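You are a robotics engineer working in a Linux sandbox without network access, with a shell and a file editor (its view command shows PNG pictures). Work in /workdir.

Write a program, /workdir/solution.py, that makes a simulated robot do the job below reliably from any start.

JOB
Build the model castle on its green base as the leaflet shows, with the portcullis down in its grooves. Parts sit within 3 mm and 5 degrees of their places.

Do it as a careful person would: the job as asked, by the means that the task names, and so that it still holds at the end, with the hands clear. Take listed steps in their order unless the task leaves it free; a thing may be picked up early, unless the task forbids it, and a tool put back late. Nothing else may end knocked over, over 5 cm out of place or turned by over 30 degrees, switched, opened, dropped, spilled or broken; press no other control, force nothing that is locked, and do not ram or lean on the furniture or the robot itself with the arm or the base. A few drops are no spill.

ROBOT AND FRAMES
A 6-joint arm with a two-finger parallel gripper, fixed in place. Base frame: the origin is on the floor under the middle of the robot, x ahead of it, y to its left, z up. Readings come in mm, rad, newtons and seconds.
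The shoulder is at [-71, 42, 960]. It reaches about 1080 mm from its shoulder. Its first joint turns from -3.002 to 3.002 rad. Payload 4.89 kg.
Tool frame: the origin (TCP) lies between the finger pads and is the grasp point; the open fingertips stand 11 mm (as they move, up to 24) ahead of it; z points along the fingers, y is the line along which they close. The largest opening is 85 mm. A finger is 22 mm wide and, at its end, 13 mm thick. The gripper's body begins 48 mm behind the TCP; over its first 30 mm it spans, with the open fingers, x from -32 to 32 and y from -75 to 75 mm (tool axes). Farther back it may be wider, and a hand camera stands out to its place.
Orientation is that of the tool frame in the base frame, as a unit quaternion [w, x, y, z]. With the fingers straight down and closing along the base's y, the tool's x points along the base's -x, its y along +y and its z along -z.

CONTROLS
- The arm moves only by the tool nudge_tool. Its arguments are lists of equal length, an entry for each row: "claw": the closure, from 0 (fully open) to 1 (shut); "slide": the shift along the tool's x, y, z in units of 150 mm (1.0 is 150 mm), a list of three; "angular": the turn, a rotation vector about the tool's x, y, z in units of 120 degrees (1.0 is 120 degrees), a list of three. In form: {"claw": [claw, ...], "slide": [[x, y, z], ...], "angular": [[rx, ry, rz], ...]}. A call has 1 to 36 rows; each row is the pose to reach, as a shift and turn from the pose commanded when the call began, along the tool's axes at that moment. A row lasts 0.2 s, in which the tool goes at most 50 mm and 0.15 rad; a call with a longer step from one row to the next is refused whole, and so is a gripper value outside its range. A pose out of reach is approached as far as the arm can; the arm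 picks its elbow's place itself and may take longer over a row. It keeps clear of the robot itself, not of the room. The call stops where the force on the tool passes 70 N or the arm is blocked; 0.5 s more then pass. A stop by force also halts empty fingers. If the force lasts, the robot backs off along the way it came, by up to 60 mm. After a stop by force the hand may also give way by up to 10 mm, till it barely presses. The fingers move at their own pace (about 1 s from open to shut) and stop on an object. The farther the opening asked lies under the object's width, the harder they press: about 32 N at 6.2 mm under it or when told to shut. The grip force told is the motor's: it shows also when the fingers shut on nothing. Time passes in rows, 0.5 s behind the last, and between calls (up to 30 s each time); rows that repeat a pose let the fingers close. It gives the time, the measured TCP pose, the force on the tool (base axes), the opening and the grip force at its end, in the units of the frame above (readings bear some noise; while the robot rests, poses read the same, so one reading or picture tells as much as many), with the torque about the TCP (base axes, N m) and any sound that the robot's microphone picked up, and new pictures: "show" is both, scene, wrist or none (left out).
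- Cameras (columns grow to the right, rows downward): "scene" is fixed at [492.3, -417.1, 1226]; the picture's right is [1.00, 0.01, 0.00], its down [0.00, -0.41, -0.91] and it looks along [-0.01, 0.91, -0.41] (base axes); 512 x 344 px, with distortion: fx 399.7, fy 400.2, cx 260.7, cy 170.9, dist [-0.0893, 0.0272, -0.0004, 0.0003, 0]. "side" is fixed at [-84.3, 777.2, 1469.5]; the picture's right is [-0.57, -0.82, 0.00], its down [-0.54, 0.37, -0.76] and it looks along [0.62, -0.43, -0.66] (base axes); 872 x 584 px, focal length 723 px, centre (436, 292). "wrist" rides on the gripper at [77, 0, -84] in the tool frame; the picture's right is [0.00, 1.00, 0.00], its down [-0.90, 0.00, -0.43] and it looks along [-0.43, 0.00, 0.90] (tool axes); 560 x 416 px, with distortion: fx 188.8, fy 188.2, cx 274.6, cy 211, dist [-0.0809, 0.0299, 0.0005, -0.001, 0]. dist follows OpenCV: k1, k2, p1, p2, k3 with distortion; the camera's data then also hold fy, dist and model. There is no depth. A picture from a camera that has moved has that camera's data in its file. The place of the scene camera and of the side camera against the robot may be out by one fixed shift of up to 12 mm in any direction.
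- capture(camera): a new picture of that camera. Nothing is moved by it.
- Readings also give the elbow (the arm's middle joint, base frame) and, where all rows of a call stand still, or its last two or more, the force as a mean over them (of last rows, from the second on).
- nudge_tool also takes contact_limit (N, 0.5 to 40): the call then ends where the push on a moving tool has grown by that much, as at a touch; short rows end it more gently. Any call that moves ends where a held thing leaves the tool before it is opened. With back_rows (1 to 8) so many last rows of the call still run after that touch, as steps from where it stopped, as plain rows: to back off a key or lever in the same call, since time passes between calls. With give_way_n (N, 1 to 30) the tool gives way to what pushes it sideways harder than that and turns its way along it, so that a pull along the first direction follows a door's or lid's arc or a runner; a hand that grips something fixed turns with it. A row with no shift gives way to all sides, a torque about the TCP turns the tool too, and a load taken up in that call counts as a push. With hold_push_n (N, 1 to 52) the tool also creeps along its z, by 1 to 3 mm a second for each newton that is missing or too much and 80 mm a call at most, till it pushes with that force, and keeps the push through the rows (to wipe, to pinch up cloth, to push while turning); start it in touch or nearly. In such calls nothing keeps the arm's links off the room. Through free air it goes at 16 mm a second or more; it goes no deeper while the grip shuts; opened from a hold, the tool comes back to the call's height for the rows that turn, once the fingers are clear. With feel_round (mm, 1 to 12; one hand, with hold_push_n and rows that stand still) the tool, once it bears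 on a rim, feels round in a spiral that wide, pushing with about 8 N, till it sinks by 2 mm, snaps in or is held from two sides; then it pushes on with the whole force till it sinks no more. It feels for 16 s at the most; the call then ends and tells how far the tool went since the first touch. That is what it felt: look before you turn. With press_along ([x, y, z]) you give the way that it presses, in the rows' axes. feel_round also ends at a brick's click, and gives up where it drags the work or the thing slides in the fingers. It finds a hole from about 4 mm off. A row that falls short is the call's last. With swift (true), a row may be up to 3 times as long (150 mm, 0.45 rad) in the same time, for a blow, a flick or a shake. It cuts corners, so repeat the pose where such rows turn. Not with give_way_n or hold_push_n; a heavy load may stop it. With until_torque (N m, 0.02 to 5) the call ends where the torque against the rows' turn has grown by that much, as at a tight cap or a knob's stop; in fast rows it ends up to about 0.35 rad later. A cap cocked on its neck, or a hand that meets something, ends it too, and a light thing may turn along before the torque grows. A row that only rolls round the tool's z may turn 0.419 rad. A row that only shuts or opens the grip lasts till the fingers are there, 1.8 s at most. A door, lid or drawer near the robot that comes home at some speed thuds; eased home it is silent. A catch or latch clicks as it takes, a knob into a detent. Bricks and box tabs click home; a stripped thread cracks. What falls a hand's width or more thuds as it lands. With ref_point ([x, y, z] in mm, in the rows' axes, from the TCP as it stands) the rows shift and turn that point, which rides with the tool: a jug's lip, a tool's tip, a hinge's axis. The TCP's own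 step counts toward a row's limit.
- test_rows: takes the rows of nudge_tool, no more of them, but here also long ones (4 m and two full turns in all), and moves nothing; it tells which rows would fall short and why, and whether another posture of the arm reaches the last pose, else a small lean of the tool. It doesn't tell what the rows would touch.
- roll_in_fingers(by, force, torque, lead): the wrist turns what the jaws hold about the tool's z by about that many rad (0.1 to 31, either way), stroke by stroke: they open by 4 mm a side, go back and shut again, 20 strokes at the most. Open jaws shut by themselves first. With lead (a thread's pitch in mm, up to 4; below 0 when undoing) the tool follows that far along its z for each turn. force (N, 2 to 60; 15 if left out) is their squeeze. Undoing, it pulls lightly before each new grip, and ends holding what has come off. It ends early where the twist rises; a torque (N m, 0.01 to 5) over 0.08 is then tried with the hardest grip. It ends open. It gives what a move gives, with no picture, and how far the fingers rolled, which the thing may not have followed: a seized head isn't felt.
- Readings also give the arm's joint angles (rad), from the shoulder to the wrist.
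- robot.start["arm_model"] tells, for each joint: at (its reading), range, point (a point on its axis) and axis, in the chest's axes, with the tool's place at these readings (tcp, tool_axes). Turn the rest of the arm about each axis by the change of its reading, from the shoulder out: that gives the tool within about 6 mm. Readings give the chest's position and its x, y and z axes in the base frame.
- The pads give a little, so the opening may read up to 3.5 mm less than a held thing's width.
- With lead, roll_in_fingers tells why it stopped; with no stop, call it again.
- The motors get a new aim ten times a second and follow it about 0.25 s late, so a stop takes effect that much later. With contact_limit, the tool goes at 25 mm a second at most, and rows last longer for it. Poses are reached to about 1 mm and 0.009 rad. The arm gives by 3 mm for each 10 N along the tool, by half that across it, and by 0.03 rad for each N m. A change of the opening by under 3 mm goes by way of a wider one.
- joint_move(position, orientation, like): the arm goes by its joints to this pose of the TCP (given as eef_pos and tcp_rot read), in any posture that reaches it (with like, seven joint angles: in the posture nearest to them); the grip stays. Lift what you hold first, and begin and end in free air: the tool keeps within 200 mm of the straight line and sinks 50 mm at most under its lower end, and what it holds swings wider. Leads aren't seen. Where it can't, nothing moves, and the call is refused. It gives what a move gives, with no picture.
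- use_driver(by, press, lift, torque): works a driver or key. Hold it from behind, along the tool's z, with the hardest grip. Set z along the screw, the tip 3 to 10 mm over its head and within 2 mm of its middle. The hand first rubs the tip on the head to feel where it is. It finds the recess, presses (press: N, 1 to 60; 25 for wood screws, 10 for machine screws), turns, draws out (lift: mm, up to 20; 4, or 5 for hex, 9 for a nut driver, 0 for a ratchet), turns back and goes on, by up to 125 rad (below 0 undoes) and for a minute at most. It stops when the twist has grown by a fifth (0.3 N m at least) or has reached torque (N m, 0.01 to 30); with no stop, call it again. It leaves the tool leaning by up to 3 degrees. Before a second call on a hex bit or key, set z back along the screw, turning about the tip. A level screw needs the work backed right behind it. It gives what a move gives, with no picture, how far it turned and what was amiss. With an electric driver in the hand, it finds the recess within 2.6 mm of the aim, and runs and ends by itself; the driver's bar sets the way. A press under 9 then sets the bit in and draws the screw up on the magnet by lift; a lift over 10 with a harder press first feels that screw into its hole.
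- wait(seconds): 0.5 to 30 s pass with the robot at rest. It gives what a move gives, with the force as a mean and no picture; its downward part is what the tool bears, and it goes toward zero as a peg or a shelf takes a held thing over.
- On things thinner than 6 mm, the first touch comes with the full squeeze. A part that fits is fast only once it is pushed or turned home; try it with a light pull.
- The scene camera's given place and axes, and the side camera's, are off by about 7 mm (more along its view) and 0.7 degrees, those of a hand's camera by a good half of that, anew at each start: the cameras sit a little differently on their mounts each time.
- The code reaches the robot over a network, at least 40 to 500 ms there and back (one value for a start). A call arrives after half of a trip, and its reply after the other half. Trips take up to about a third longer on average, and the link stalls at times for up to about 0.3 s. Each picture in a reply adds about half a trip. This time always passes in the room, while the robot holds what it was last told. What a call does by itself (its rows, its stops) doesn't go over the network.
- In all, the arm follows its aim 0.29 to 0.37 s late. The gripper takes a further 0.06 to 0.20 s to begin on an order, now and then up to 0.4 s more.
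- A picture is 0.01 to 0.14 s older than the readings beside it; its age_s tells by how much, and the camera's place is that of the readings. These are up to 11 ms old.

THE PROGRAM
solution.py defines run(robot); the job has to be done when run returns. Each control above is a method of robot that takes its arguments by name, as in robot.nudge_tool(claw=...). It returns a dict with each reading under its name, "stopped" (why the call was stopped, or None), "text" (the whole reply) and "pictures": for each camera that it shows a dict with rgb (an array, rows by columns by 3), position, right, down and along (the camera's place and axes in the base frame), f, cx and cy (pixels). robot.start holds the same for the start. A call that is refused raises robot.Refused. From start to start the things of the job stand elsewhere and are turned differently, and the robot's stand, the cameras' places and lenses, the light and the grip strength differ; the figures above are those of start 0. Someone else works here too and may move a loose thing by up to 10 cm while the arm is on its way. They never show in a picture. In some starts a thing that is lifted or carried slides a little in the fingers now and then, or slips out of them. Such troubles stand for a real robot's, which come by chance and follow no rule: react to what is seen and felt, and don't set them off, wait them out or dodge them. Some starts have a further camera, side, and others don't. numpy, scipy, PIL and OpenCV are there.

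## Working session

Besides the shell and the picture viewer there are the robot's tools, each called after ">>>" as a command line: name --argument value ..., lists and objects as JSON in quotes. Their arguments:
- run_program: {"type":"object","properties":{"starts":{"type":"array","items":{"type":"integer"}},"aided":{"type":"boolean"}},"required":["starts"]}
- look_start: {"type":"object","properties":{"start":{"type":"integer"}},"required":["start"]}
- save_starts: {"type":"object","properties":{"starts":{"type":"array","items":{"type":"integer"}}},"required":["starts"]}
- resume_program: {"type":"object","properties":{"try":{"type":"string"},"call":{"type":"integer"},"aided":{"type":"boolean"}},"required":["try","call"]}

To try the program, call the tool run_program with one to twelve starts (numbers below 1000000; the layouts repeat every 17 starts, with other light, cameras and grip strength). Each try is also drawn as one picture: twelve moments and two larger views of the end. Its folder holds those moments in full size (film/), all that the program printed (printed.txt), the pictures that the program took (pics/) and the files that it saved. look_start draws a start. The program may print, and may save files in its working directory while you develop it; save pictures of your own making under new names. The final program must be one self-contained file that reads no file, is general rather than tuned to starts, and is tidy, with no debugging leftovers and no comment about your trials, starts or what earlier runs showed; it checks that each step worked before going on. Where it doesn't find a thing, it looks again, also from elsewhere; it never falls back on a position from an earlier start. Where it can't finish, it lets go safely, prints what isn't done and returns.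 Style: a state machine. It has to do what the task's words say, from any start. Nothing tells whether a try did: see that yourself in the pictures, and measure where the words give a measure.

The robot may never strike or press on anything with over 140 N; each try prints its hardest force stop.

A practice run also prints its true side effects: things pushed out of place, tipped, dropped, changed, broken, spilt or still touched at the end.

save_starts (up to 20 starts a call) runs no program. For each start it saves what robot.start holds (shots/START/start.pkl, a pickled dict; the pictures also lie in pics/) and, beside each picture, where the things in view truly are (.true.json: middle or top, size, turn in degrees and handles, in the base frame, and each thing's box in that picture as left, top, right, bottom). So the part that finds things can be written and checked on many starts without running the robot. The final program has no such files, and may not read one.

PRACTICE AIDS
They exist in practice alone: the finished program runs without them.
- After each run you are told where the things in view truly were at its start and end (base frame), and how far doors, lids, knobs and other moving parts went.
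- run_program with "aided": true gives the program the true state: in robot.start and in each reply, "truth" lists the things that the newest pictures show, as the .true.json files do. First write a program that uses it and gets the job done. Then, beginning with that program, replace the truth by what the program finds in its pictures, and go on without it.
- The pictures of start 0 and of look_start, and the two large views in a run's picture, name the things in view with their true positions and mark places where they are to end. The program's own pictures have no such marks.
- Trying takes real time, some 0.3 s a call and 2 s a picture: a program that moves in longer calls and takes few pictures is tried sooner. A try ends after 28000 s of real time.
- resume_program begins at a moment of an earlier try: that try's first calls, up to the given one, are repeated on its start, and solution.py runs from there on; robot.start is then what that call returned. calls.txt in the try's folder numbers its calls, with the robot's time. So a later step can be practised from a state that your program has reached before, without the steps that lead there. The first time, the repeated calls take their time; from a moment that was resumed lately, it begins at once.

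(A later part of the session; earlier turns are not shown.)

```bash
cd /workdir/dev; cat src/45_hand.py src/50_base.py src/55_find.py
```

```text
# ---------------------------------------------------------------- the hand and its camera

MAT_COLOUR = (-0.16, -0.19)


def tip_ahead(opening):
    """How far the fingertips stand ahead of the TCP."""
    return math.sqrt(57.5 ** 2 - (opening / 2 - 5.7) ** 2) - 33


def hand_blocks(opening):
    """The hand as convex blocks, each a half width along the tool's x and a profile in its y and z."""
    face, tip = opening / 2, tip_ahead(opening)
    swing = 0.7 - math.asin((face - 5.7) / 57.5)
    y, z = 30.6 + 31.7 * math.cos(swing - 0.12), -83.5 + 31.7 * math.sin(swing - 0.12)
    finger = [(11, [(face, tip), (face + 13, tip), (face + 13, tip - 38), (face, tip - 38)]),
              (13.5, [(face + 5, tip - 22), (face + 14, tip - 22), (face + 31, tip - 46), (face + 31, tip - 57), (face + 2, tip - 50)]),
              (19.5, [(face + 2, tip - 39), (face + 14, tip - 41), (20, -80), (6, -76)]),
              (11, [(face + 20, tip - 51), (face + 31, tip - 47), (y + 7, z + 4), (y + 7, z - 7), (30, -90)])]
    palm = [(32, [(-24, -56), (24, -56), (43, -80), (43, -150), (-43, -150), (-43, -80)])]
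    return [(half, np.array(profile) * [side, 1]) for half, profile in finger for side in (1, -1)] \
        + [(half, np.array(profile, float)) for half, profile in palm]


@lru_cache
def hand_skin(opening):
    """Points over the hand, its camera and the arm's last link, in the tool's frame."""
    points = [(x, y, z) for x in (-64, -50, 50, 68, 85, 102) for y in (-18, 0, 18) for z in (-72, -95, -118)]
    points += [(50 * math.cos(a), 50 * math.sin(a), z) for a in np.arange(12) * math.pi / 6 for z in (-140, -175, -210)]
    for half, profile in hand_blocks(opening):
        rim = np.vstack([profile] + [along_line(a, b, 6)[0][:, :2] for a, b in
                                     zip(np.c_[profile, profile[:, 0] * 0], np.roll(np.c_[profile, profile[:, 0] * 0], 1, 0))])
        points += [(x, y, z) for x in np.linspace(-half, half, 5) for y, z in rim if z > -115]
    return np.array(points, float)


def bareness(tones, colours):
    """How surely each pixel shows a bare surface: smooth, and of one of these colours."""
    tones = blur(tones, 1.1)
    miss = np.full(tones.shape[:2], 9, np.float32)
    for colour in colours:
        miss = np.minimum(miss, np.hypot(tones[..., 1] - colour[0], 0.7 * (tones[..., 2] - colour[1])))
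    ripple = np.sqrt(blur((tones[..., 0] - blur(tones[..., 0], 1.5)) ** 2, 1.5))
    return np.clip((0.13 - miss) / 0.05, 0, 1) * np.clip((0.03 - ripple) / 0.018, 0, 1)


class Camera:
    """The hand camera. Its mount is known roughly at first, and exactly once it is calibrated."""

    def __init__(self, arm):
        self.arm, self.white, self.bare = arm, np.zeros(3, np.float32), []
        self.nominal = self.mount = inverse(arm.pose) @ View(arm.reply["pictures"]["wrist"]).pose

    def view(self, reply):
        """The hand camera's picture in a reply, with the hand masked out."""
        view = View(reply["pictures"]["wrist"])
        view.tool = pose(reply["eef_pos"], view.pose[:3, :3] @ self.nominal[:3, :3].T)
        view.pose = view.tool @ self.mount
        for half, profile in hand_blocks(reply["grip_width"]):
            profile = np.maximum(profile, [-99, -100])
            rim = np.vstack([profile + (np.roll(profile, 1, 0) - profile) * t for t in (0, 0.33, 0.67)])
            pixels = view.project(apply(view.tool, [(x, y, z) for x in (-half, 0, half) for y, z in rim]))
            cv2.fillConvexPoly(view.clear, cv2.convexHull(np.clip(pixels, -2000, 2000).astype(np.int32)), 0)
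        view.tones -= self.white
        view.free = bareness(view.tones, self.bare)
        margin = 17 if self.mount is self.nominal else 7
        view.clear = cv2.erode(view.clear, np.ones((margin, margin), np.uint8))
        return view

    def learn_colours(self, views, base):
        """Takes the base's pegs as white, and the colour round the base as the table's."""
        def colour(points):
            pixels = [view.project(apply(base.pose, points)) for view in views]
            return np.median(np.vstack([sample(v.tones, p)[v.shows(p)] for v, p in zip(views, pixels)]), axis=0)
        white = colour([(x + d, y, PLATE + 7) for x in (-85, 85) for y in (-60, 60) for d in (-2, 0, 2)])
        table = colour([(x, y, 0) for x in range(-200, 201, 8) for y in range(-90, 180, 8) if abs(x) > 140 or y > 115])
        self.white, self.bare = self.white + white, [(table - white)[1:], MAT_COLOUR]

    def look(self, *goals, **options):
        """Moves through the goals (or stays), and takes a picture at rest."""
        if not self.arm.move(*(goals or [self.arm.pose]), rest=2, show="wrist", **options):
            self.arm.move(self.arm.pose, rest=1, show="wrist")
        return self.view(self.arm.reply)


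IN_HAND = np.array([1.0, 0.5, 0.15, 0.01, 0.025, 0.012])  # freedom of a held part, in the tool's axes
SLID_IN_HAND = np.array([2.5, 0.7, 4, 0.015, 0.2, 0.03])


def ledges(view):
    """The picture's level edges, freed of light and shade."""
    rise = cv2.blur(np.linalg.norm(np.gradient(blur(view.tones * np.float32([1, 0.5, 0.5]), 0.7), axis=0), axis=2), (3, 1))
    rise /= blur(rise, 3) + 0.012
    return rise - blur(rise, 2.5)


class Load:
    """A part in the fingers. It rides with the hand camera, so it looks the same for as long as it doesn't slide."""

    def __init__(self, arm, part, view):
        self.arm, self.shape, self.width, self.squeeze = arm, part.shape, arm.opening, arm.squeeze
        self.gripped = self.in_hand = inverse(view.tool) @ part.pose
        outline = np.zeros_like(view.clear)
        for solid in part.shape.solids:
            cv2.fillConvexPoly(outline, cv2.convexHull(np.round(view.project(apply(part.pose, solid.corners))).astype(np.int32)), 1)
        masks = cv2.erode(outline, np.ones((5, 5))), cv2.dilate(cv2.erode(outline, np.ones((1, 3))), np.ones((5, 1)))
        self.pixels = [np.argwhere(mask * view.clear > 0)[:, ::-1] for mask in masks]
        self.patterns = [sample(image, pixels) for image, pixels in zip((grain(view), ledges(view)), self.pixels)]

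    @property
    def part(self):
        return Thing(self.shape, self.arm.pose @ self.in_hand)

    @property
    def grip(self):
        return Grip(inverse(self.in_hand), self.width)

    @property
    def is_gone(self):
        return self.arm.opening < self.width - min(3.5, 0.6 * self.width)

    def likeness(self, view):
        """How well the part's pattern matches where it was, and at best higher or lower in the picture."""
        if len(self.pixels[0]) < 250:
            return 1.0, 0.0
        shifts, match = np.arange(-20, 21), 0
        for image, pixels, before in zip((grain(view), ledges(view)), self.pixels, self.patterns):
            now = sample(image, pixels + np.outer(shifts, [0, 1])[:, None])
            match = match + unit(now - now.mean(1, keepdims=True)) @ unit(before - before.mean()) / 2
        return match[abs(shifts) < 2].max(), match[abs(shifts) > 1].max()

    def track(self, view, others):
        """Refits the part to the view, and returns whether it is still held as it was gripped."""
        held, slid = (Thing(self.shape, view.tool @ self.gripped) for _ in range(2))
        frame, (here, elsewhere) = view.tool[:3, :3], self.likeness(view)
        agreement = fit(held, [view], others, IN_HAND, frame, NARROW)
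        firm = self.arm.squeeze > 0.6 * self.squeeze and here > max(elsewhere, 0.12)
        if not firm or here < 0.25:
            starts = [shifted(turned(slid.pose, frame[:, 1] * turn, view.tool[:3, 3]), -UP * drop)
                      for drop in (0, -6, 3, 6, 10, 14, 19) for turn in (0, -0.15, 0.15)]
            firm &= best_fit(slid, starts, [view], others, freedom=SLID_IN_HAND, frame=frame) < agreement + 0.1
        self.in_hand = inverse(view.tool) @ (held if firm else slid).pose
        log("  in hand" if firm else "  SLID", f"{agreement:.2f}", (self.in_hand - self.gripped)[:3, 3].round(1), (rotation_vector((self.in_hand @ inverse(self.gripped))[:3, :3]) / DEG).round(1), self.arm.squeeze, f"like {here:.2f} {elsewhere:.2f}")
        return firm


# ---------------------------------------------------------------- finding the base, and calibrating on it

TABLE_GUESS = 740.0


def greenness(tones):
    return 0.25 * tones[..., 2] - 0.8 * tones[..., 1]


def find_base(views, around, span, step):
    """The pose at which the lawn's pattern best matches the views, and the match (1 is perfect)."""
    chart = Chart(upright(*around), (-span - 170,) * 2, (span + 170,) * 2, step)
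    window = Chart(np.eye(4), (-170, -170), (170, 170), step)
    maps = [chart.flatten(view, view.tones, PLATE) for view in views]
    green = sum((greenness(tones) - np.median(greenness(view.tones))) * shown for (tones, shown), view in zip(maps, views))
    green = np.clip(green / (sum(shown for _, shown in maps) + 1e-3), 0.05, 0.4)
    best = (-1.0, None)
    for yaw in np.arange(-180, 180, 1.5 * step) * DEG:
        x, y, _ = (window.places(window.all_cells()) @ rotation(UP * yaw)).transpose(2, 0, 1)
        lawn = (abs(x) < 115) & (abs(y) < 90) & ((abs(x) > 85) | (abs(y) > 60)) & ((abs(x) > 16) | (y > 0))
        area = (abs(x) < 135) & (abs(y) < 110)
        pattern = ((lawn - lawn[area].mean()) * area).astype(np.float32)
        match, mean, square = (cv2.matchTemplate(image, kernel, cv2.TM_CCORR) for image, kernel in
                               ((green, pattern / np.linalg.norm(pattern)), (green, np.float32(area)), (green ** 2, np.float32(area))))
        _, score, _, cell = cv2.minMaxLoc(match / np.sqrt(np.maximum(square - mean ** 2 / area.sum(), 0) + 1e-3 * area.sum()))
        best = max(best, (score, upright(*(chart.places(cell) + [170, 170, 0]), yaw)), key=lambda pair: pair[0])
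    return best[1], best[0]


def texture(tones, shown, scale):
    """The pattern at one scale, freed of shadows; at coarse scales that of the lawn."""
    image = greenness(tones) if scale > 2.5 else tones[..., 0]
    image = blur(image * shown, scale) / (blur(shown, scale) + 1e-3) - blur(image * shown, 3 * scale) / (blur(shown, 3 * scale) + 1e-3)
    return image / np.sqrt(blur(image ** 2 * shown, 10) / (blur(shown, 10) + 1e-3) + 1e-5)


def calibrate(camera, views, base):
    """Adjusts the camera's mount and the base's height till the lawn and yard look the same in all views.

    Returns how alike they then look (1 is perfect).
    """
    likeness = 0.0
    for scale in (6, 6, 4, 4, 3, 3, 2, 2, 1.4, 1.4, 1, 1, 1):
        chart = Chart(base.pose, (-112, -87), (112, 87), 1.0)
        points = chart.places(chart.all_cells(), PLATE)
        flat = clearance(BASE.table, apply(inverse(base.pose), points.reshape(-1, 3)) + 4 * UP) > 3.9
        flat = cv2.erode(np.float32(flat.reshape(points.shape[:2])), np.ones((5, 5), np.uint8))
        maps = [chart.flatten(view, view.tones, PLATE) for view in views]
        images = np.array([texture(tones, shown, scale) for tones, shown in maps])
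        weights = np.array([cv2.erode(shown, np.ones((7, 7), np.uint8)) * flat for _, shown in maps])
        shares = weights / (weights.sum(0) + 1e-3)
        mean = (images * shares).sum(0)
        dy, dx = ((np.gradient(images, axis=axis) * shares).sum(0) for axis in (1, 2))
        rise = np.dstack([dx, dy, 0 * dx]) @ base.pose[:3, :3].T
        jacobian = []
        for view in views:
            ray = points - view.eye
            across = rise - UP * ((rise * ray).sum(-1) / ray[..., 2])[..., None]
            jacobian.append(np.dstack([across @ view.pose[:3, :3], np.cross(ray, across) @ view.pose[:3, :3] / 200, -across[..., 2]]))
        jacobian = np.array(jacobian)
        jacobian -= (jacobian * shares[..., None]).sum(0)
        rows = (jacobian * weights[..., None]).reshape(-1, 7)
        step = np.linalg.solve(rows.T @ rows + 20 / scale ** 2 * np.eye(7), rows.T @ (images - mean).ravel())
        camera.mount = camera.mount @ pose(step[:3], rotation(step[3:6] / 200))
        base.pose = shifted(base.pose, UP * step[6])
        for view in views:
            view.pose = view.tool @ camera.mount
        likeness = float((mean ** 2 * weights).sum() / (images ** 2 * weights).sum())
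    return likeness


# ---------------------------------------------------------------- finding parts

# For each material: its chroma (with the pegs as white) and how far it may be from that.
COLOURS = {"pale": (0.02, 0.03, 0.13), "slate": (0.05, 0.06, 0.14), "stone": (0.10, 0.12, 0.18), "wood": (0.36, 0.42, 0.25),
           "dark": (0.45, 0.33, 0.25), "brown": (0.58, 0.26, 0.25), "red": (1.4, 0.25, 0.95), "blue": (-0.6, -0.7, 0.5),
           "gold": (0.2, 0.3, 1.5), "lawn": (-0.1, 0.6, 0.6)}


def faces_seen(thing, view, others):
    """The pixels of the thing's skin, and which of them the view shows."""
    points, normals = thing.skin, thing.shape.skin_normal @ thing.pose[:3, :3].T
    return view.project(points), ((unit(view.eye - points) * normals).sum(1) > 0.3) & in_sight(view, points + 0.5 * normals, [thing, *others])


def colour_match(thing, views, others=()):
    """How much of the thing's visible surface has the colour it should, in warmer or cooler light; each material counts."""
    wanted = np.array([COLOURS[m] for m in thing.shape.skin_material])
    warmths = np.array([-0.2, -0.1, 0, 0.1])[:, None, None]
    seen, right = np.zeros(len(wanted)), np.zeros((len(warmths), len(wanted)))
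    for view in views:
        pixels, shown = faces_seen(thing, view, others)
        chroma = np.mean([sample(view.tones, pixels + d) for d in product((-0.7, 0.7), repeat=2)], 0)[:, 1:]
        seen += shown
        right += shown * (np.linalg.norm(chroma - warmths - wanted[:, :2], axis=2) < wanted[:, 2])
    groups = [thing.shape.skin_material == m for m in set(thing.shape.skin_material)]
    return float(sum(right[:, g].sum(1) / math.sqrt(seen[g].sum() + 1) for g in groups).max()
                 / (sum(seen[g].sum() / math.sqrt(seen[g].sum() + 1) for g in groups) + 1))


def bare_share(thing, views, others=()):
    """How much of the thing's visible surface looks like bare table."""
    bare = [sample(view.free, pixels)[shown] for view in views for pixels, shown in [faces_seen(thing, view, others)]]
    return float(sum(part.sum() for part in bare) / (sum(map(len, bare)) + 15))


def best_views(thing, views, count=5):
    """The nearest views that show most of the thing."""
    points = thing.skin[::7]
    shown = [view for view in views if view.shows(view.project(points)).mean() > 0.6]
    return sorted(shown, key=lambda view: np.linalg.norm(view.eye - thing.middle))[:count]


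def template(shape, rest):
    """What a resting shape should leave on the charts: (kind of plane, height, points, values) for each."""
    points, ways, weights = shape.edges(apply(inverse(rest), (0.1, 0.2, 5000)))
    points, ways = apply(rest, points), ways @ rest[:3, :3].T
    weights = weights * np.hypot(ways[:, 0], ways[:, 1]) ** 2 * np.where(points[:, 2] < 1.5, 0.25, 1)
    heights = (np.round(points[:, 2] / 3) * 3).astype(int)
    levels = sorted(set(heights), key=lambda h: -weights[heights == h].sum())[:3]
    values = -weights * np.exp(2j * np.arctan2(ways[:, 1], ways[:, 0])) / weights[np.isin(heights, levels)].sum()
    terms = [(edge_plane, h, points[heights == h], values[heights == h]) for h in levels]
    span = np.arange(-shape.reach - 35, shape.reach + 35, 2.0)
    for height in (6, 6 * round(apply(rest, shape.corners)[:, 2].max() * 0.11)):
        grid = np.array([(x, y, height) for x in span for y in span])
        distance = clearance(shape.hull, apply(inverse(rest), grid))
        inside, ring = distance < -0.5, (distance > 4) & (distance < 10)
        values = 0.2 * (inside / max(inside.sum(), 1) - ring / max(ring.sum(), 1))
        terms.append((filled_plane, height, grid[inside | ring], values[inside | ring]))
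    return terms


class Scan:
    """Scores every place and turn of a shape against what several views show of the table."""

    def __init__(self, chart, views):
        self.chart, self.views, self.spectra = chart, views, {}
        self.size = tuple(next_fast_len(n + 40) for n in chart.size[::-1])

    def spectrum(self, kind, height):
        if (kind, height) not in self.spectra:
            plane = blur(kind(self.chart, self.views, height), 0.7)
            plane = plane if plane.ndim == 2 else plane[..., 0] + np.complex64(1j) * plane[..., 1]
            self.spectra[kind, height] = fft2(plane, self.size)
        return self.spectra[kind, height]

    def peaks(self, terms, yaws, count, allowed, apart=16):
        """The poses at which a template scores best, with their scores."""
        best, best_yaw = np.zeros((2, *allowed.shape), np.float32)
        for yaw in yaws:
            product = 0
            for kind, height, points, values in terms:
                cells = np.round(apply(upright(0, 0, 0, yaw), points)[:, :2] / self.chart.step).astype(int)
                kernel = np.zeros(self.size, np.complex64)
                np.add.at(kernel, (cells[:, 1], cells[:, 0]), values * np.exp(2j * yaw * (kind is edge_plane)))
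                product = product + self.spectrum(kind, height) * fft2(kernel).conj()
            score = ifft2(product).real[:best.shape[0], :best.shape[1]] * allowed
            best_yaw[score > best] = yaw
            best = np.maximum(best, score)
        found = []
        for _ in range(count):
            _, score, _, cell = cv2.minMaxLoc(best)
            found.append((pose(self.chart.places(cell), self.chart.origin[:3, :3]) @ upright(0, 0, 0, best_yaw[cell[::-1]]), score))
            cv2.circle(best, cell, round(apart / self.chart.step), 0, -1)
        return found

    def leaflets(self):
        """The leaflets that stand behind the chart's middle, found by the whole line of their foot or by its right end."""
        boards, allowed = [], self.chart.all_cells()[..., 1] > 0.5 * self.chart.size[1]
        for length, count in ((446, 3), (190, 8)):
            points = np.array([(x, y, 0.0) for x in range(-length, 25, 2) for y in range(-10, 13, 2)])
            beyond, y = abs(points[:, 0] + 211) - 211, points[:, 1]
            zones = [(beyond < 0) & (y > 0), (beyond < 0) & (y < 0), (abs(beyond + 12) < 12) & (y > 0), (beyond > 2) & (y > 0)]
            values = sum(sign * zone / zone.sum() for sign, zone in zip((0.3, -0.3, 0.2, -0.2), zones))
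            terms = [(kind, 0, points, values) for kind in (filled_plane, paper_plane)]
            boards += [Thing(LEAFLET, place) for place, _ in self.peaks(terms, np.arange(-14, 15) * DEG, count, allowed, 40)]
        agreement = {board: fit(board, self.views, widths=(4, 3, 2, 1)) for board in boards}
        for board in (board for board in boards if 0.5 < agreement[board] < 0.7):
            starts = [board.pose @ upright(x, 0, 0) for x in (0, -60, -40, -20, 20, 40, 60)]
            agreement[board] = best_fit(board, starts, self.views, widths=(4, 3, 2, 1))
        found = []
        for board in sorted(boards, key=agreement.get, reverse=True):
            log("leaflet", apply(inverse(self.chart.origin), board.pose[:3, 3]).round(), round(agreement[board], 2), quiet=True)
            if agreement[board] > 0.68 and all(gap(board.pose, other.pose) > 400 for other in found):
                found.append(board)
        return found

    def parts(self, shape, count, known, rests=(np.eye(4),)):
        """Up to count things of this shape, apart from the known things, in any of these resting poses."""
        allowed = distance_to(relief(self.chart, known) > 1, self.chart) > 6
        guesses, merits, found = [], {}, []
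        for rest in rests:
            period = shape.turn if tilt(rest) < 0.01 else 2 * math.pi
            yaws = np.linspace(0, period, max(1, round(period * shape.reach / 3.5)), endpoint=False)
            guesses += [(score, Thing(shape, place @ rest)) for place, score in self.peaks(template(shape, rest), yaws, 70, allowed)]
        for rank, (score, thing) in enumerate(sorted(guesses, key=lambda pair: -pair[0])):
            if score < 0.2 or (rank > count + 2 and sum(merits[one] > 0.97 for one in found) == count):
                break
            views = best_views(thing, self.views)
            if fit(thing, views, known) > 0.45 and colour_match(thing, views, known) > 0.4:
                merits[thing] = refit(thing, views, known) + 0.2 * colour_match(thing, views, known) + 0.2 * score
                found = []
                for one in sorted(merits, key=merits.get, reverse=True):
                    if merits[one] > 0.88 and len(found) < count and not any(overlap(one, other) for other in [*known, *found]):
                        found.append(one)
        log("  ", shape.name, [(round(merits[t], 2), t in found) for t in sorted(merits, key=merits.get, reverse=True)[:count + 2]], quiet=True)
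        return found

    @cached_property
    def surface(self):
        return surface(self.chart, self.views)

    def facets(self, skyline, count=6):
        """The frames of the largest patches of surface that stand out over a map of heights."""
        heights, agreement = self.surface
        new = np.uint8((agreement > 0.3) & (heights > 4 + np.maximum(cv2.dilate(skyline, np.ones((7, 7))), 4)))
        total, labels = cv2.connectedComponents(cv2.morphologyEx(new, cv2.MORPH_OPEN, np.ones((3, 3))), connectivity=4)
        patches = sorted((labels == label for label in range(1, total)), key=lambda patch: -(agreement[patch] ** 2).sum())
        return [facet(self.chart.places(self.chart.all_cells()[patch], heights[patch]), agreement[patch]) for patch in patches[:count]]

    def propped(self, shape, known, skyline):
        """A thing of this shape, if there is one, that lies on other things or leans against them."""
        merits = {}
        for frame, rest, turn in product(self.facets(skyline), rests_of(shape), np.arange(4) * math.pi / 2):
            top = apply(rest, shape.skin[shape.skin_normal @ rest[2, :3] > 0.7]).mean(0)
            thing = Thing(shape, frame @ upright(0, 0, 0, turn) @ shifted(rest, -top))
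            views = best_views(thing, self.views)
            if colour_match(thing, views, known) > 0.4 and fit(thing, views, known, PROPPED, widths=(3.5, 2.5, 1.5, 0.9)) > 0.68 \
                    and thing.corners[:, 2].min() > self.chart.origin[2, 3] - 3 and not any(overlap(thing, other) for other in known):
                merits[thing] = support(thing, views, known)
        log("  propped", shape.name, sorted(map(round, merits.values()))[::-1][:4])
        return [thing for thing in sorted(merits, key=merits.get)[-1:] if merits[thing] > 1.5 * shape.reach]


def refit(thing, views, others):
    """Fits a resting thing, also trying the poses that its rows of merlons could be mistaken for."""
    starts = [thing.pose]
    if thing.shape in (LONG_WALL, SHORT_WALL, LINTEL, PIER):
        starts += [thing.pose @ upright(x, 0, 0) for x in (-13, -6, 6, 13)]
    if thing.shape is PIER:
        starts += [thing.pose @ upright(x, 0, 0, math.pi) for x in (-8, 0, 8)]
    if thing.shape is BATTLEMENT and abs(thing.pose[2, 2]) > 0.5:
        starts += [thing.pose @ upright(0, 0, 0, a * DEG) for a in (15, 30)]
    level = apply(thing.pose, thing.shape.corners)[:, 2].min()
    return best_fit(thing, [start for start in starts if abs(apply(start, thing.shape.corners)[:, 2].min() - level) < 1], views, others)


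def rests_of(shape):
    """The poses in which a shape can rest: upright first, then fallen."""
    return [resting(shape, rotation(np.array(turn) * DEG)) for turn in [(0, 0, 0), *FALLS[shape]]]


def support(thing, views, others):
    """Fits the thing, and returns by how many pixels' worth its edges show better than they would by chance."""
    agreement = fit(thing, views, others) - 0.5 * bare_share(thing, views, others)
    return (agreement - 0.5) * sum(edge_profiles(thing, view, others)[2].sum() for view in views)


def rivals(thing):
    """The thing in each way that it could rest on its spot, square to how it seems to rest."""
    x, y, _ = thing.pose[:3, np.argmin(abs(thing.pose[2, :2]))]
    spot = (*thing.middle[:2], thing.corners[:, 2].min())
    return [Thing(thing.shape, upright(*spot, math.atan2(y, x) + turn * DEG) @ rest)
            for rest in rests_of(thing.shape) for turn in (0, 90, 180, 270)]


def confirm(thing, views, others):
    """Returns whether the views bear out how the thing seems to rest; if they don't, it gets the best rival's pose."""
    supports = {rival: support(rival, views, others) for rival in rivals(thing)}
    best, own = max(supports, key=supports.get), support(Thing(thing.shape, thing.pose), views, others)
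    log("  confirm", thing.shape.name, round(tilt(thing.pose) / DEG), round(own), [(round(tilt(r.pose) / DEG), round(supports[r])) for r in sorted(supports, key=supports.get, reverse=True)[:6]])
    if supports[best] < 1.15 * own:
        return True
    thing.pose = best.pose
    return False


def overlap(thing, other):
    """Whether two things would have to reach into each other."""
    if np.linalg.norm(thing.middle - other.middle) > thing.shape.reach + other.shape.reach:
        return False
    return any(clearance(a.shape.hull, apply(inverse(a.pose) @ b.pose, b.shape.skin - 1.5 * b.shape.skin_normal)).min() < -1.4
               for a, b in ((thing, other), (other, thing)))
```

```bash
cd /workdir/dev; cat src/60_scene.py src/65_plan.py
```

```text
# ---------------------------------------------------------------- what is known of the table

FINDING_ORDER = (CONE, SHORT_DRUM, TURRET, TALL_DRUM, KEEP, PORTCULLIS, BATTLEMENT, ROOF, LINTEL, LONG_WALL, PIER, SHORT_WALL)

ON_PEG = np.array([1.5, 1.5, 0.4, 0.012, 0.012, 0.04])  # freedom of a seated part
OFF_PEG = np.array([2, 2, 2, 0.03, 0.03, 0.05])  # and of one that may not be
IN_GROOVES = np.array([0.1, 0.1, 1, 0.05, 0.05, 0.05])  # the share of these that is left to the portcullis


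class Scene:
    """The base with what is built on it, the loose parts, and everything that is to be left alone."""

    def __init__(self, base):
        self.base, self.slots = base, castle_plan()
        self.loose, self.fixed, self.holder = [], [], None
        self.blocked = []  # poses that the tool was kept from reaching
        self.chart = Chart(base.pose, (-520, -180), (400, 460), 2.0)
        self.table = base.pose[2, 3]
        self.clutter = np.zeros(self.chart.size[::-1], np.float32)  # heights of things that belong to no model
        self.table_top = np.zeros(self.chart.size[::-1], np.uint8)

    @property
    def built(self):
        return [slot.part for slot in self.slots if slot.part]

    @property
    def things(self):
        return [self.base, *self.built, *self.loose, *self.fixed]

    def place_of(self, slot):
        """Where a slot's part is to go, given the play of the parts that bear it."""
        play = [apply(under.part.pose, UP * under.shape.height) - apply(self.base.pose @ under.seat, UP * under.shape.height)
                for under in slot.on]
        return shifted(self.base.pose @ slot.seat, sum(play) / max(len(play), 1) * LEVEL)

    def missing(self, shape):
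        """How many parts of this shape are neither built in nor found."""
        return sum(slot.shape is shape and not slot.part for slot in self.slots) - sum(part.shape is shape for part in self.loose)

    def find_missing(self, scan, fallen=False):
        """Looks in the scan for all missing parts: standing, or also fallen."""
        for shape in FINDING_ORDER:
            if shape is PORTCULLIS and self.missing(shape):
                for both in scan.parts(PORTCULLIS_IN_HOLDER, 1, self.others(self.holder)):
                    self.fixed = [t for t in self.fixed if t is not self.holder]
                    self.holder = Thing(HOLDER, both.pose)
                    self.fixed.append(self.holder)
                    self.loose.append(Thing(PORTCULLIS, shifted(both.pose, UP * HOLDER_FLOOR)))
            if self.missing(shape) and (fallen or shape is not PORTCULLIS):
                self.loose += scan.parts(shape, self.missing(shape), self.things, rests_of(shape)[:None if fallen else 1])
        for shape in filter(self.missing, FINDING_ORDER if fallen else ()):
            self.loose += scan.propped(shape, self.things, np.maximum(*self.heights(scan.chart)))

    def moved(self, views):
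        """The loose parts in whose places the views show bare table."""
        near = [part for part in self.loose if min(np.linalg.norm(view.eye - part.middle) for view in views) < 330]
        return [part for part in near if bare_share(part, best_views(part, views), self.others(part)) > 0.45]

    def review(self, scan):
        """Brings the loose parts up to date with a scan: those that no longer fit are looked for like missing ones."""
        doubtful, moved, known = [], self.moved(scan.views), list(self.loose)
        for part in self.loose:
            views, trial = [v for v in best_views(part, scan.views) if np.linalg.norm(v.eye - part.middle) < 330], Thing(part.shape, part.pose)
            if len(views) > 1 and part not in moved:
                agreement = best_fit(trial, [part.pose], views, self.others(part))
                log("  review", part.shape.name, len(views), round(agreement, 2), round(gap(trial.pose, part.pose), 1), quiet=True)
                if agreement > 0.66:
                    part.pose = trial.pose
                else:
                    doubtful.append(part)
        self.loose = [part for part in self.loose if part not in doubtful + moved]
        self.find_missing(scan, fallen=True)
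        for part in self.loose:
            if part not in known and part.shape is not PORTCULLIS:
                confirm(part, best_views(part, scan.views), self.others(part))
        for part in doubtful:
            if self.missing(part.shape) and not any(overlap(part, other) for other in self.loose):
                self.loose.append(part)

    def map_the_rest(self, views):
        """Maps the part of the table that the kit stands on, and the small things that no model explains."""
        outline = self.chart.cells(np.vstack([thing.corners for thing in [self.base, *self.loose]]))
        cv2.fillConvexPoly(self.table_top, cv2.convexHull(outline.astype(np.int32)), 1)
        solid = np.cumprod([carved_plane(self.chart, views, height) for height in range(3, 76, 9)], axis=0, dtype=np.uint8)
        known = distance_to(relief(self.chart, self.things) > 1, self.chart) < 9
        count, labels, boxes, _ = cv2.connectedComponentsWithStats(
            cv2.morphologyEx(solid[0] * ~known, cv2.MORPH_OPEN, np.ones((4, 4), np.uint8)))
        heights = cv2.dilate(solid.sum(0, dtype=np.float32) * 9, np.ones((3, 3), np.uint8))
        self.clutter[:] = 0
        for label in range(1, count):
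            blob = labels == label
            if boxes[label, cv2.CC_STAT_AREA] * self.chart.step ** 2 < 9000 and heights[blob].max() > 20:
                self.clutter[blob] = heights[blob]

    def heights(self, chart, without=None):
        """The height of the known things, and of the clutter, over each cell of a chart."""
        return (relief(chart, [thing for thing in self.things if thing is not without]),
                sample(self.clutter, self.chart.cells(chart.places(chart.all_cells()))))

    def skyline(self, floor=0.0):
        """A function that tells how far points have to rise to be over everything near them, and floor over the table."""
        heights = cv2.dilate(np.maximum(*self.heights(self.chart)), cv2.getStructuringElement(cv2.MORPH_ELLIPSE, (15, 15)))
        heights = np.maximum(heights, floor) + self.table
        return lambda points: sample(heights, self.chart.cells(points)) - points[:, 2]

    def chart_around(self, place, span, step):
        x, y, _ = apply(inverse(self.chart.origin), place)
        return Chart(self.chart.origin, (x - span, y - span), (x + span, y + span), step)

    def others(self, *things):
        return [thing for thing in self.things if thing not in things]

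    def refit_castle(self, views, others=(), **options):
        """Fits the base, with all that is built on it, to the views; returns the agreement."""
        return fit(self.base, views, [*self.loose, *others], riders=self.built, **options)

    def move_castle(self, to):
        motion = to @ inverse(self.base.pose)
        for thing in [self.base, *self.built]:
            thing.pose = motion @ thing.pose

    def uncovered(self):
        """The slots whose parts are built in and have nothing over them."""
        built = [slot for slot in self.slots if slot.part]
        return [slot for slot in built if not any(gap(slot.seat, other.seat) < 42 and other.seat[2, 3] > slot.seat[2, 3] for other in built)]

    def is_seated(self, slot, views):
        """Measures a built-in part in the views, and returns whether it sits in its place."""
        part, others, seat = slot.part, self.others(slot.part), self.base.pose @ slot.seat
        free, share = Thing(part.shape, part.pose), IN_GROOVES if part.shape is PORTCULLIS else 1
        agreement = best_fit(free, [shifted(part.pose, UP * height) for height in (0, 4, 7.5)], views, others, freedom=OFF_PEG * share)
        off = inverse(seat) @ free.pose
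        distance = np.linalg.norm(apply(off, part.shape.middle) - part.shape.middle)
        angle = math.hypot(tilt(off), wrap(heading(off), part.shape.turn) if part.shape.turn else 0)
        seated = agreement > 0.55 + 0.6 * bare_share(free, views, others) and distance < 3 and angle < 5 * DEG
        log("  placed" if seated else "  NOTE off", part.shape.name, round(agreement, 2), ((free.middle - apply(seat, part.shape.middle)) @ self.base.pose[:3, :3]).round(1), round(angle / DEG, 1))
        if seated:
            fit(part, views, others, ON_PEG * share, widths=NARROW)
        else:
            part.pose = free.pose
        return seated


# ---------------------------------------------------------------- choosing grips and ways

@dataclass
class Pinch:
    """Where an upright shape is held: its width and height there, and how far the fingertips reach past that."""
    width: float
    height: float
    depth: float
    offsets: tuple = (0,)
    yaws: tuple = (0,)


PINCHES = {KEEP: Pinch(42, 54, 14, (0, -12, 12)), TALL_DRUM: Pinch(40, 36, 14), SHORT_DRUM: Pinch(41, 21, 14),
           LONG_WALL: Pinch(14, 24, 13, (0, -20, 20, -45, 45)), SHORT_WALL: Pinch(14, 24, 13, (0, -15, 15, -30, 30)),
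           PIER: Pinch(18, 36, 14, (0, -5, 5, -15, 15), (0, math.pi)), PORTCULLIS: Pinch(4, 38, 14),
           LINTEL: Pinch(24, 12, 9, (0, -15, 15, -30, 30)), BATTLEMENT: Pinch(45, 9, 6.3), CONE: Pinch(44, 9, 6.3),
           ROOF: Pinch(48, 9, 6.3), TURRET: Pinch(22, 17, 12)}
POINTED = (CONE, TURRET)  # these can't be held by their ends
LEANS = np.array([0, -8, 8, -16, 16, -24, 24, -32, 32, -40, 40, -48, 48, -55, 55]) * DEG


@dataclass
class Grip:
    """The tool's pose in a part's frame, and the part's width between the fingers."""
    tool: np.ndarray
    width: float
    cost: float = 0.0


@lru_cache
def grips(shape):
    """The ways to hold an upright shape. A leaning hand holds it nearer the pads' low edge, to clear the table."""
    pinch, found = PINCHES[shape], []
    hand = hand_skin(round(pinch.width + 4))
    for yaw, offset, lean, shorter in product(pinch.yaws, pinch.offsets, LEANS, (0, 5) if pinch.depth > 10 else (0,)):
        for aside in (0, 5):
            depth = min(pinch.depth - shorter, (pinch.height - 2.5 - (11 - aside) * abs(math.sin(lean))) / math.cos(lean))
            contact = downward((offset, 0, pinch.height), yaw) @ pose(axes=rotation([0, lean, 0]))
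            tool = contact @ pose((math.copysign(aside, lean), 0, depth - tip_ahead(pinch.width)))
            if depth > 3.8 and clearance(shape.table, apply(tool, hand)).min() > 1:
                found.append(Grip(tool, pinch.width, 4 * abs(lean) + abs(offset) / 30 + aside / 5 + shorter / 5))
                break
    return sorted(found, key=cost_of)


def quarter_turns(shape, axes, angles=(-math.pi / 2, math.pi / 2)):
    """The quarter turns of a resting shape about its level axes that the fingers can span: axis, angle, new axes."""
    return [(axis, angle, rotation(axes[:, axis] * angle) @ axes) for axis in range(2 if shape in POINTED else 3) for angle in angles
            if abs(axes[2, axis]) < 0.1 and np.ptp(shape.corners[:, axis]) < FULL_OPENING - 4]


def turns_to_stand(shape, axes, limit=2):
    """How many quarter turns set a resting shape on its foot, or so nearly that it settles there."""
    if axes[2, 2] > 0.8:
        return 0
    return 1 + min((turns_to_stand(shape, new, limit - 1) for _, _, new in quarter_turns(shape, axes) if limit), default=math.inf)


def squared(shape, axes):
    """The axes nearest to these with which the shape rests on a level surface."""
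    up = max([*np.eye(3), *-np.eye(3), *(rest[2, :3] for rest in rests_of(shape))], key=axes[2].dot)
    return axes @ rotation(turn_onto(up, axes[2]))


def turning_grips(shape, axes, axis, angle):
    """The ways to hold a resting shape across one of its axes, aslant, so that the hand can turn it by the angle.

    Those that are deep, near the middle and have the camera on top are preferred.
    """
    rests = [resting(shape, axes), resting(shape, rotation(axes[:, axis] * angle) @ axes)]
    low, high = shape.corners[:, axis].min(), shape.corners[:, axis].max()
    faces = [shape.skin[abs(shape.skin[:, axis] - end) < 1.5] for end in (low, high)]
    width, across = high - low, np.eye(3)[axis]
    length = max(np.diag(np.ptp(shape.corners, axis=0) * (1 - across)), key=sum)
    hand, tips = hand_skin(round(width + 3)), np.array(list(product(np.arange(-shape.reach, shape.reach, 2.0), repeat=2)))
    for side, bias in product((-1, 1), np.array([-7, 0, 7] if angle else [-40, -20, 0, 20, 40]) * DEG):
        ahead = rotation(across * (bias - angle / 2)) @ -axes[2]
        frame = pose(shape.middle + across * ((low + high) / 2 - shape.middle[axis]),
                     np.c_[np.cross(side * across, ahead), side * across, ahead])
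        on_pad = [((abs(off[..., 0]) < 9.5) & (abs(off[..., 1] + 17) < 14)).sum(1) / min(len(face), 14)
                  for face in faces for off in [apply(inverse(frame), face)[:, ::2] - tips[:, None]]]
        cover = np.minimum(np.minimum(*on_pad), 1)
        lowest = np.min([apply(rest @ frame, hand - UP * tip_ahead(width))[:, 2].min() + tips @ (rest @ frame)[2, [0, 2]] for rest in rests], 0)
        costs = 4 * (1 - cover) + np.linalg.norm(tips - [0, 10], axis=1) / 10 + 8 * abs(bias) + 3 * (axes[2] @ frame[:3, 0] < -0.3)
        usable, taken = np.flatnonzero((cover > 0.25) & (lowest > 1.6)), set()
        for offset, depth in product((0, -0.17, 0.17, -0.35, 0.35), (10, -6)):
            misses = 4 * (1 - cover) + np.linalg.norm(tips - [0, depth] - offset * length @ frame[:3, [0, 2]], axis=1) / 25
            tools = ((i, frame @ pose((tips[i, 0], 0, tips[i, 1] - tip_ahead(width)))) for i in usable[np.argsort(misses[usable])[:40]])
            i, tool = next(((i, tool) for i, tool in tools if clearance(shape.hull, apply(tool, hand)).min() > 1), (None, None))
            if i is not None and i not in taken:
                taken.add(i)
                yield Grip(tool, width, costs[i])


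def righting_grips(shape, axes):
    """The grips by which a fallen shape can be turned nearer to standing, best first, each with the axes that it then has."""
    return sorted(((grip, new) for axis, angle, new in quarter_turns(shape, axes)
                   if turns_to_stand(shape, new, 1) < turns_to_stand(shape, axes) for grip in turning_grips(shape, axes, axis, angle)),
                  key=lambda pair: pair[0].cost)


def symmetries(shape):
    period = shape.turn or 15 * DEG
    return [upright(0, 0, 0, period * k) for k in range(round(2 * math.pi / period))]


class Room:
    """How much level room there is round points near a place: to the known things, and to the clutter."""
    LEVELS = np.r_[0:140:4, 140:281:20]

    def __init__(self, scene, place, without=None):
        self.chart, self.table, self.skyline = scene.chart_around(place, 240, 1.5), scene.table, scene.skyline()
        self.blocked = scene.blocked
        self.fields = np.array([[distance_to(heights > level, self.chart) for level in self.LEVELS]
                                for heights in scene.heights(self.chart, without)], np.float16)

    def around(self, points):
        x, y = np.clip(np.round(self.chart.cells(points)), 0, self.chart.size[0] - 1).astype(int).T
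        level = np.searchsorted(self.LEVELS, points[:, 2] - self.table - 1.5) - 1
        return np.where(level < 0, 0, self.fields[:, np.maximum(level, 0), y, x]).min(1).astype(float)

    def stance(self, tool, width, via=(0, 0, 0)):
        """How good the tool's pose is for closing or opening the fingers on a part of this width."""
        arm, best = Posture(tool), NO_STANCE
        if not (arm.is_possible and reachable(shifted(tool, UP * 70)) and -tool[2, 2] > math.cos(MAX_LEAN)) \
                or self.skyline(arm.underside()).max() > 0:
            return best
        strain = 0.3 * (arm.roll / 2) ** 2 + 2 * (abs(arm.roll) > 2.7) + max(0, arm.stretch - 785) / 12
        strain += 4 * sum(gap(tool, other) < 10 and angle_between(tool, other) < 20 * DEG for other in self.blocked)
        for margin in (11, 7.5, 4.5, 2.5):
            opening = min(FULL_OPENING, round(width + 2 * margin))
            known, clutter = self.around(apply(tool, hand_skin(opening)))
            if np.any(via):
                known = min(known, self.around(apply(shifted(tool, via), hand_skin(round(width))))[0])
            cost = strain + 22 / min(margin, known + 0.01) + 10 / max(min(clutter, 15), 2)
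            if known > 1.4 and cost < best.cost:
                best = Stance(tool, opening, cost)
            if min(known, clutter) > margin:
                break
        return best

    def best_stance(self, place, shape, grip, via=(0, 0, 0)):
        """The best stance for this grip on a shape at a place, among the turns that leave the shape as it is."""
        return min((self.stance(place @ turn @ grip.tool, grip.width, via) for turn in symmetries(shape)), key=cost_of)


@dataclass
class Stance:
    """A pose of the tool at a part, with the opening at which it comes and goes."""
    tool: np.ndarray
    opening: float
    cost: float


NO_STANCE = Stance(np.eye(4), 0, math.inf)
cost_of = attrgetter("cost")


@dataclass
class Errand:
    """A part to fetch, and how. With a rest, it is first to be set down again, resting so."""
    part: Thing
    pick: Stance
    width: float
    cost: float
    rest: np.ndarray = None
    views: list = field(default_factory=list)


DETOUR = 18.0  # the cost of setting a part down and gripping it anew


def plan_errand(scene, parts, slot):
    """The best way to take one of the parts: straight to the slot, or else to a better place and pose on the table."""
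    place, shape = scene.place_of(slot), slot.shape
    room, via = Room(scene, place[:3, 3]), scene.base.pose[:3, :3] @ slot.via
    place_costs = [room.best_stance(place, shape, grip, via).cost for grip in grips(shape)]
    detour = min(place_costs) + DETOUR
    errands = [Errand(parts[0], NO_STANCE, 0, math.inf)]
    for part in parts:
        room, axes, way = Room(scene, part.middle, without=part), squared(shape, part.pose[:3, :3]), gap(part.pose, place) / 80
        for grip, cost in zip(grips(shape), place_costs) if turns_to_stand(shape, axes) == 0 else ():
            rest, cost = np.eye(4) if cost > detour else None, way + grip.cost + min(cost, detour)
            if cost < min(map(cost_of, errands)):
                pick = room.best_stance(part.pose, shape, grip)
                errands.append(Errand(part, pick, grip.width, cost + pick.cost, rest))
        if turns_to_stand(shape, axes):
            lifting = [(grip, axes) for axis, _, _ in quarter_turns(shape, axes, [0]) for grip in turning_grips(shape, axes, axis, 0)]
            for grip, new in righting_grips(shape, axes) + lifting:
                pick = room.stance(part.pose @ grip.tool, grip.width)
                cost = way + grip.cost + pick.cost + detour + DETOUR * turns_to_stand(shape, new)
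                errands.append(Errand(part, pick, grip.width, cost, resting(shape, new)))
    return min(errands, key=cost_of)


def free_spots(scene, part, count):
    """The roomiest spots on the table that are near a part and well within reach."""
    places = scene.chart.places(scene.chart.all_cells())
    room = distance_to((np.maximum(*scene.heights(scene.chart)) > 1) | (scene.table_top == 0), scene.chart)
    merit = np.minimum(room, part.shape.reach + 35) - 0.05 * np.linalg.norm(places - part.middle, axis=2) \
        - 0.3 * np.maximum(np.linalg.norm((places - FIRST_AXIS) * LEVEL, axis=2) - 680, 0) - 999 * (room < 12)
    for _ in range(count):
        cell = cv2.minMaxLoc(merit)[3]
        yield scene.chart.places(cell)
        cv2.circle(merit, cell, 25, -999, -1)


def plan_set_down(scene, load, rest, urgent):
    """The stance and the place for putting the held part down, resting so: on a free spot, or right below if that is urgent."""
    part, grip = load.part, load.grip
    if part.shape is PORTCULLIS and scene.holder:
        place = shifted(scene.holder.pose, UP * HOLDER_FLOOR)
        stance = Room(scene, place[:3, 3]).best_stance(place, PORTCULLIS, grip)
        return stance, stance.tool @ load.in_hand
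    below = np.r_[part.middle[:2], scene.table]
    spots = [below] if urgent and sample(scene.table_top, scene.chart.cells(below)) else []
    hand = np.vstack([hand_skin(round(grip.width)), hand_skin(min(FULL_OPENING, round(grip.width + 22)))])
    spare = max(0, 2.0 - apply(rest @ grip.tool, hand)[:, 2].min())
    onward, choices = righting_grips(part.shape, rest[:3, :3]), [(NO_STANCE, rest)]
    for spot in [*spots, *free_spots(scene, part, 4 if urgent else 8)]:
        room = Room(scene, spot)
        for turn in np.arange(-180, 180, 15) * DEG:
            place = upright(*spot, heading(part.pose @ inverse(rest)) + turn) @ rest
            stance = room.stance(shifted(place @ grip.tool, UP * spare), grip.width)
            free = room.around(apply(place, part.shape.skin) + 3 * UP).min()
            if free > 2.5 and stance.cost < math.inf:
                effort = (np.linalg.norm(spot - below) + 60 * abs(turn)) * (0.2 if urgent else 0.003)
                next_costs = (g.cost + room.stance(place @ g.tool, g.width).cost for g, _ in onward[:12])
                effort += next(filter(math.isfinite, next_costs), 99 * bool(onward))
                choices.append((Stance(stance.tool, stance.opening, stance.cost + 60 / min(free, 30) + effort), place))
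    return min(choices, key=lambda choice: choice[0].cost)


def plan_way(scene, start, goal, body, floor, margin, inland=0.0):
    """Poses over everything from above start to above goal, for the points of body (in the tool's frame).

    The body stays floor over the table and margin over things. The way bends round the leaflets where that keeps it lower,
    but only so far as it stays inland of the kit's border.
    """
    skyline, border, ways = scene.skyline(floor - margin), distance_to(scene.table_top == 0, scene.chart), []
    for end, back in product((start, goal), (0, 90, 180)):
        bend = shifted(end, -back * scene.chart.origin[:3, 1])
        poses = [start, *between(start, bend, 14), *between(bend, goal, 14)] if back else [start, *between(start, goal, 14)]
        needs = np.array([p[2, 3] + max(0, skyline(apply(p, body)).max() + margin, skyline(Posture(p).underside()).max() + 8)
                          for p in poses])
        needs = np.minimum(np.maximum.accumulate(needs), np.maximum.accumulate(needs[::-1])[::-1])
        along = np.r_[0, np.cumsum([gap(p, q) + 60 * angle_between(p, q) for p, q in zip(poses, poses[1:])])]
        levels = (needs - 0.6 * np.abs(along[:, None] - along)).max(1)
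        poses = [shifted(p, UP * (level - p[2, 3])) for p, level in zip(poses, levels)]
        drawn_in = max(gap(p, within_reach(p)) for p in poses)
        outward = max(0, inland - sample(border, scene.chart.cells(bend[:3, 3]))) if back else 0
        ways.append((levels.max() + 0.25 * along[-1] + 8 * (drawn_in + outward)
                     + 1000 * (not all(reachable(within_reach(p)) for p in poses)), poses))
    return [within_reach(p) for p in min(ways, key=lambda way: way[0])[1]]
```

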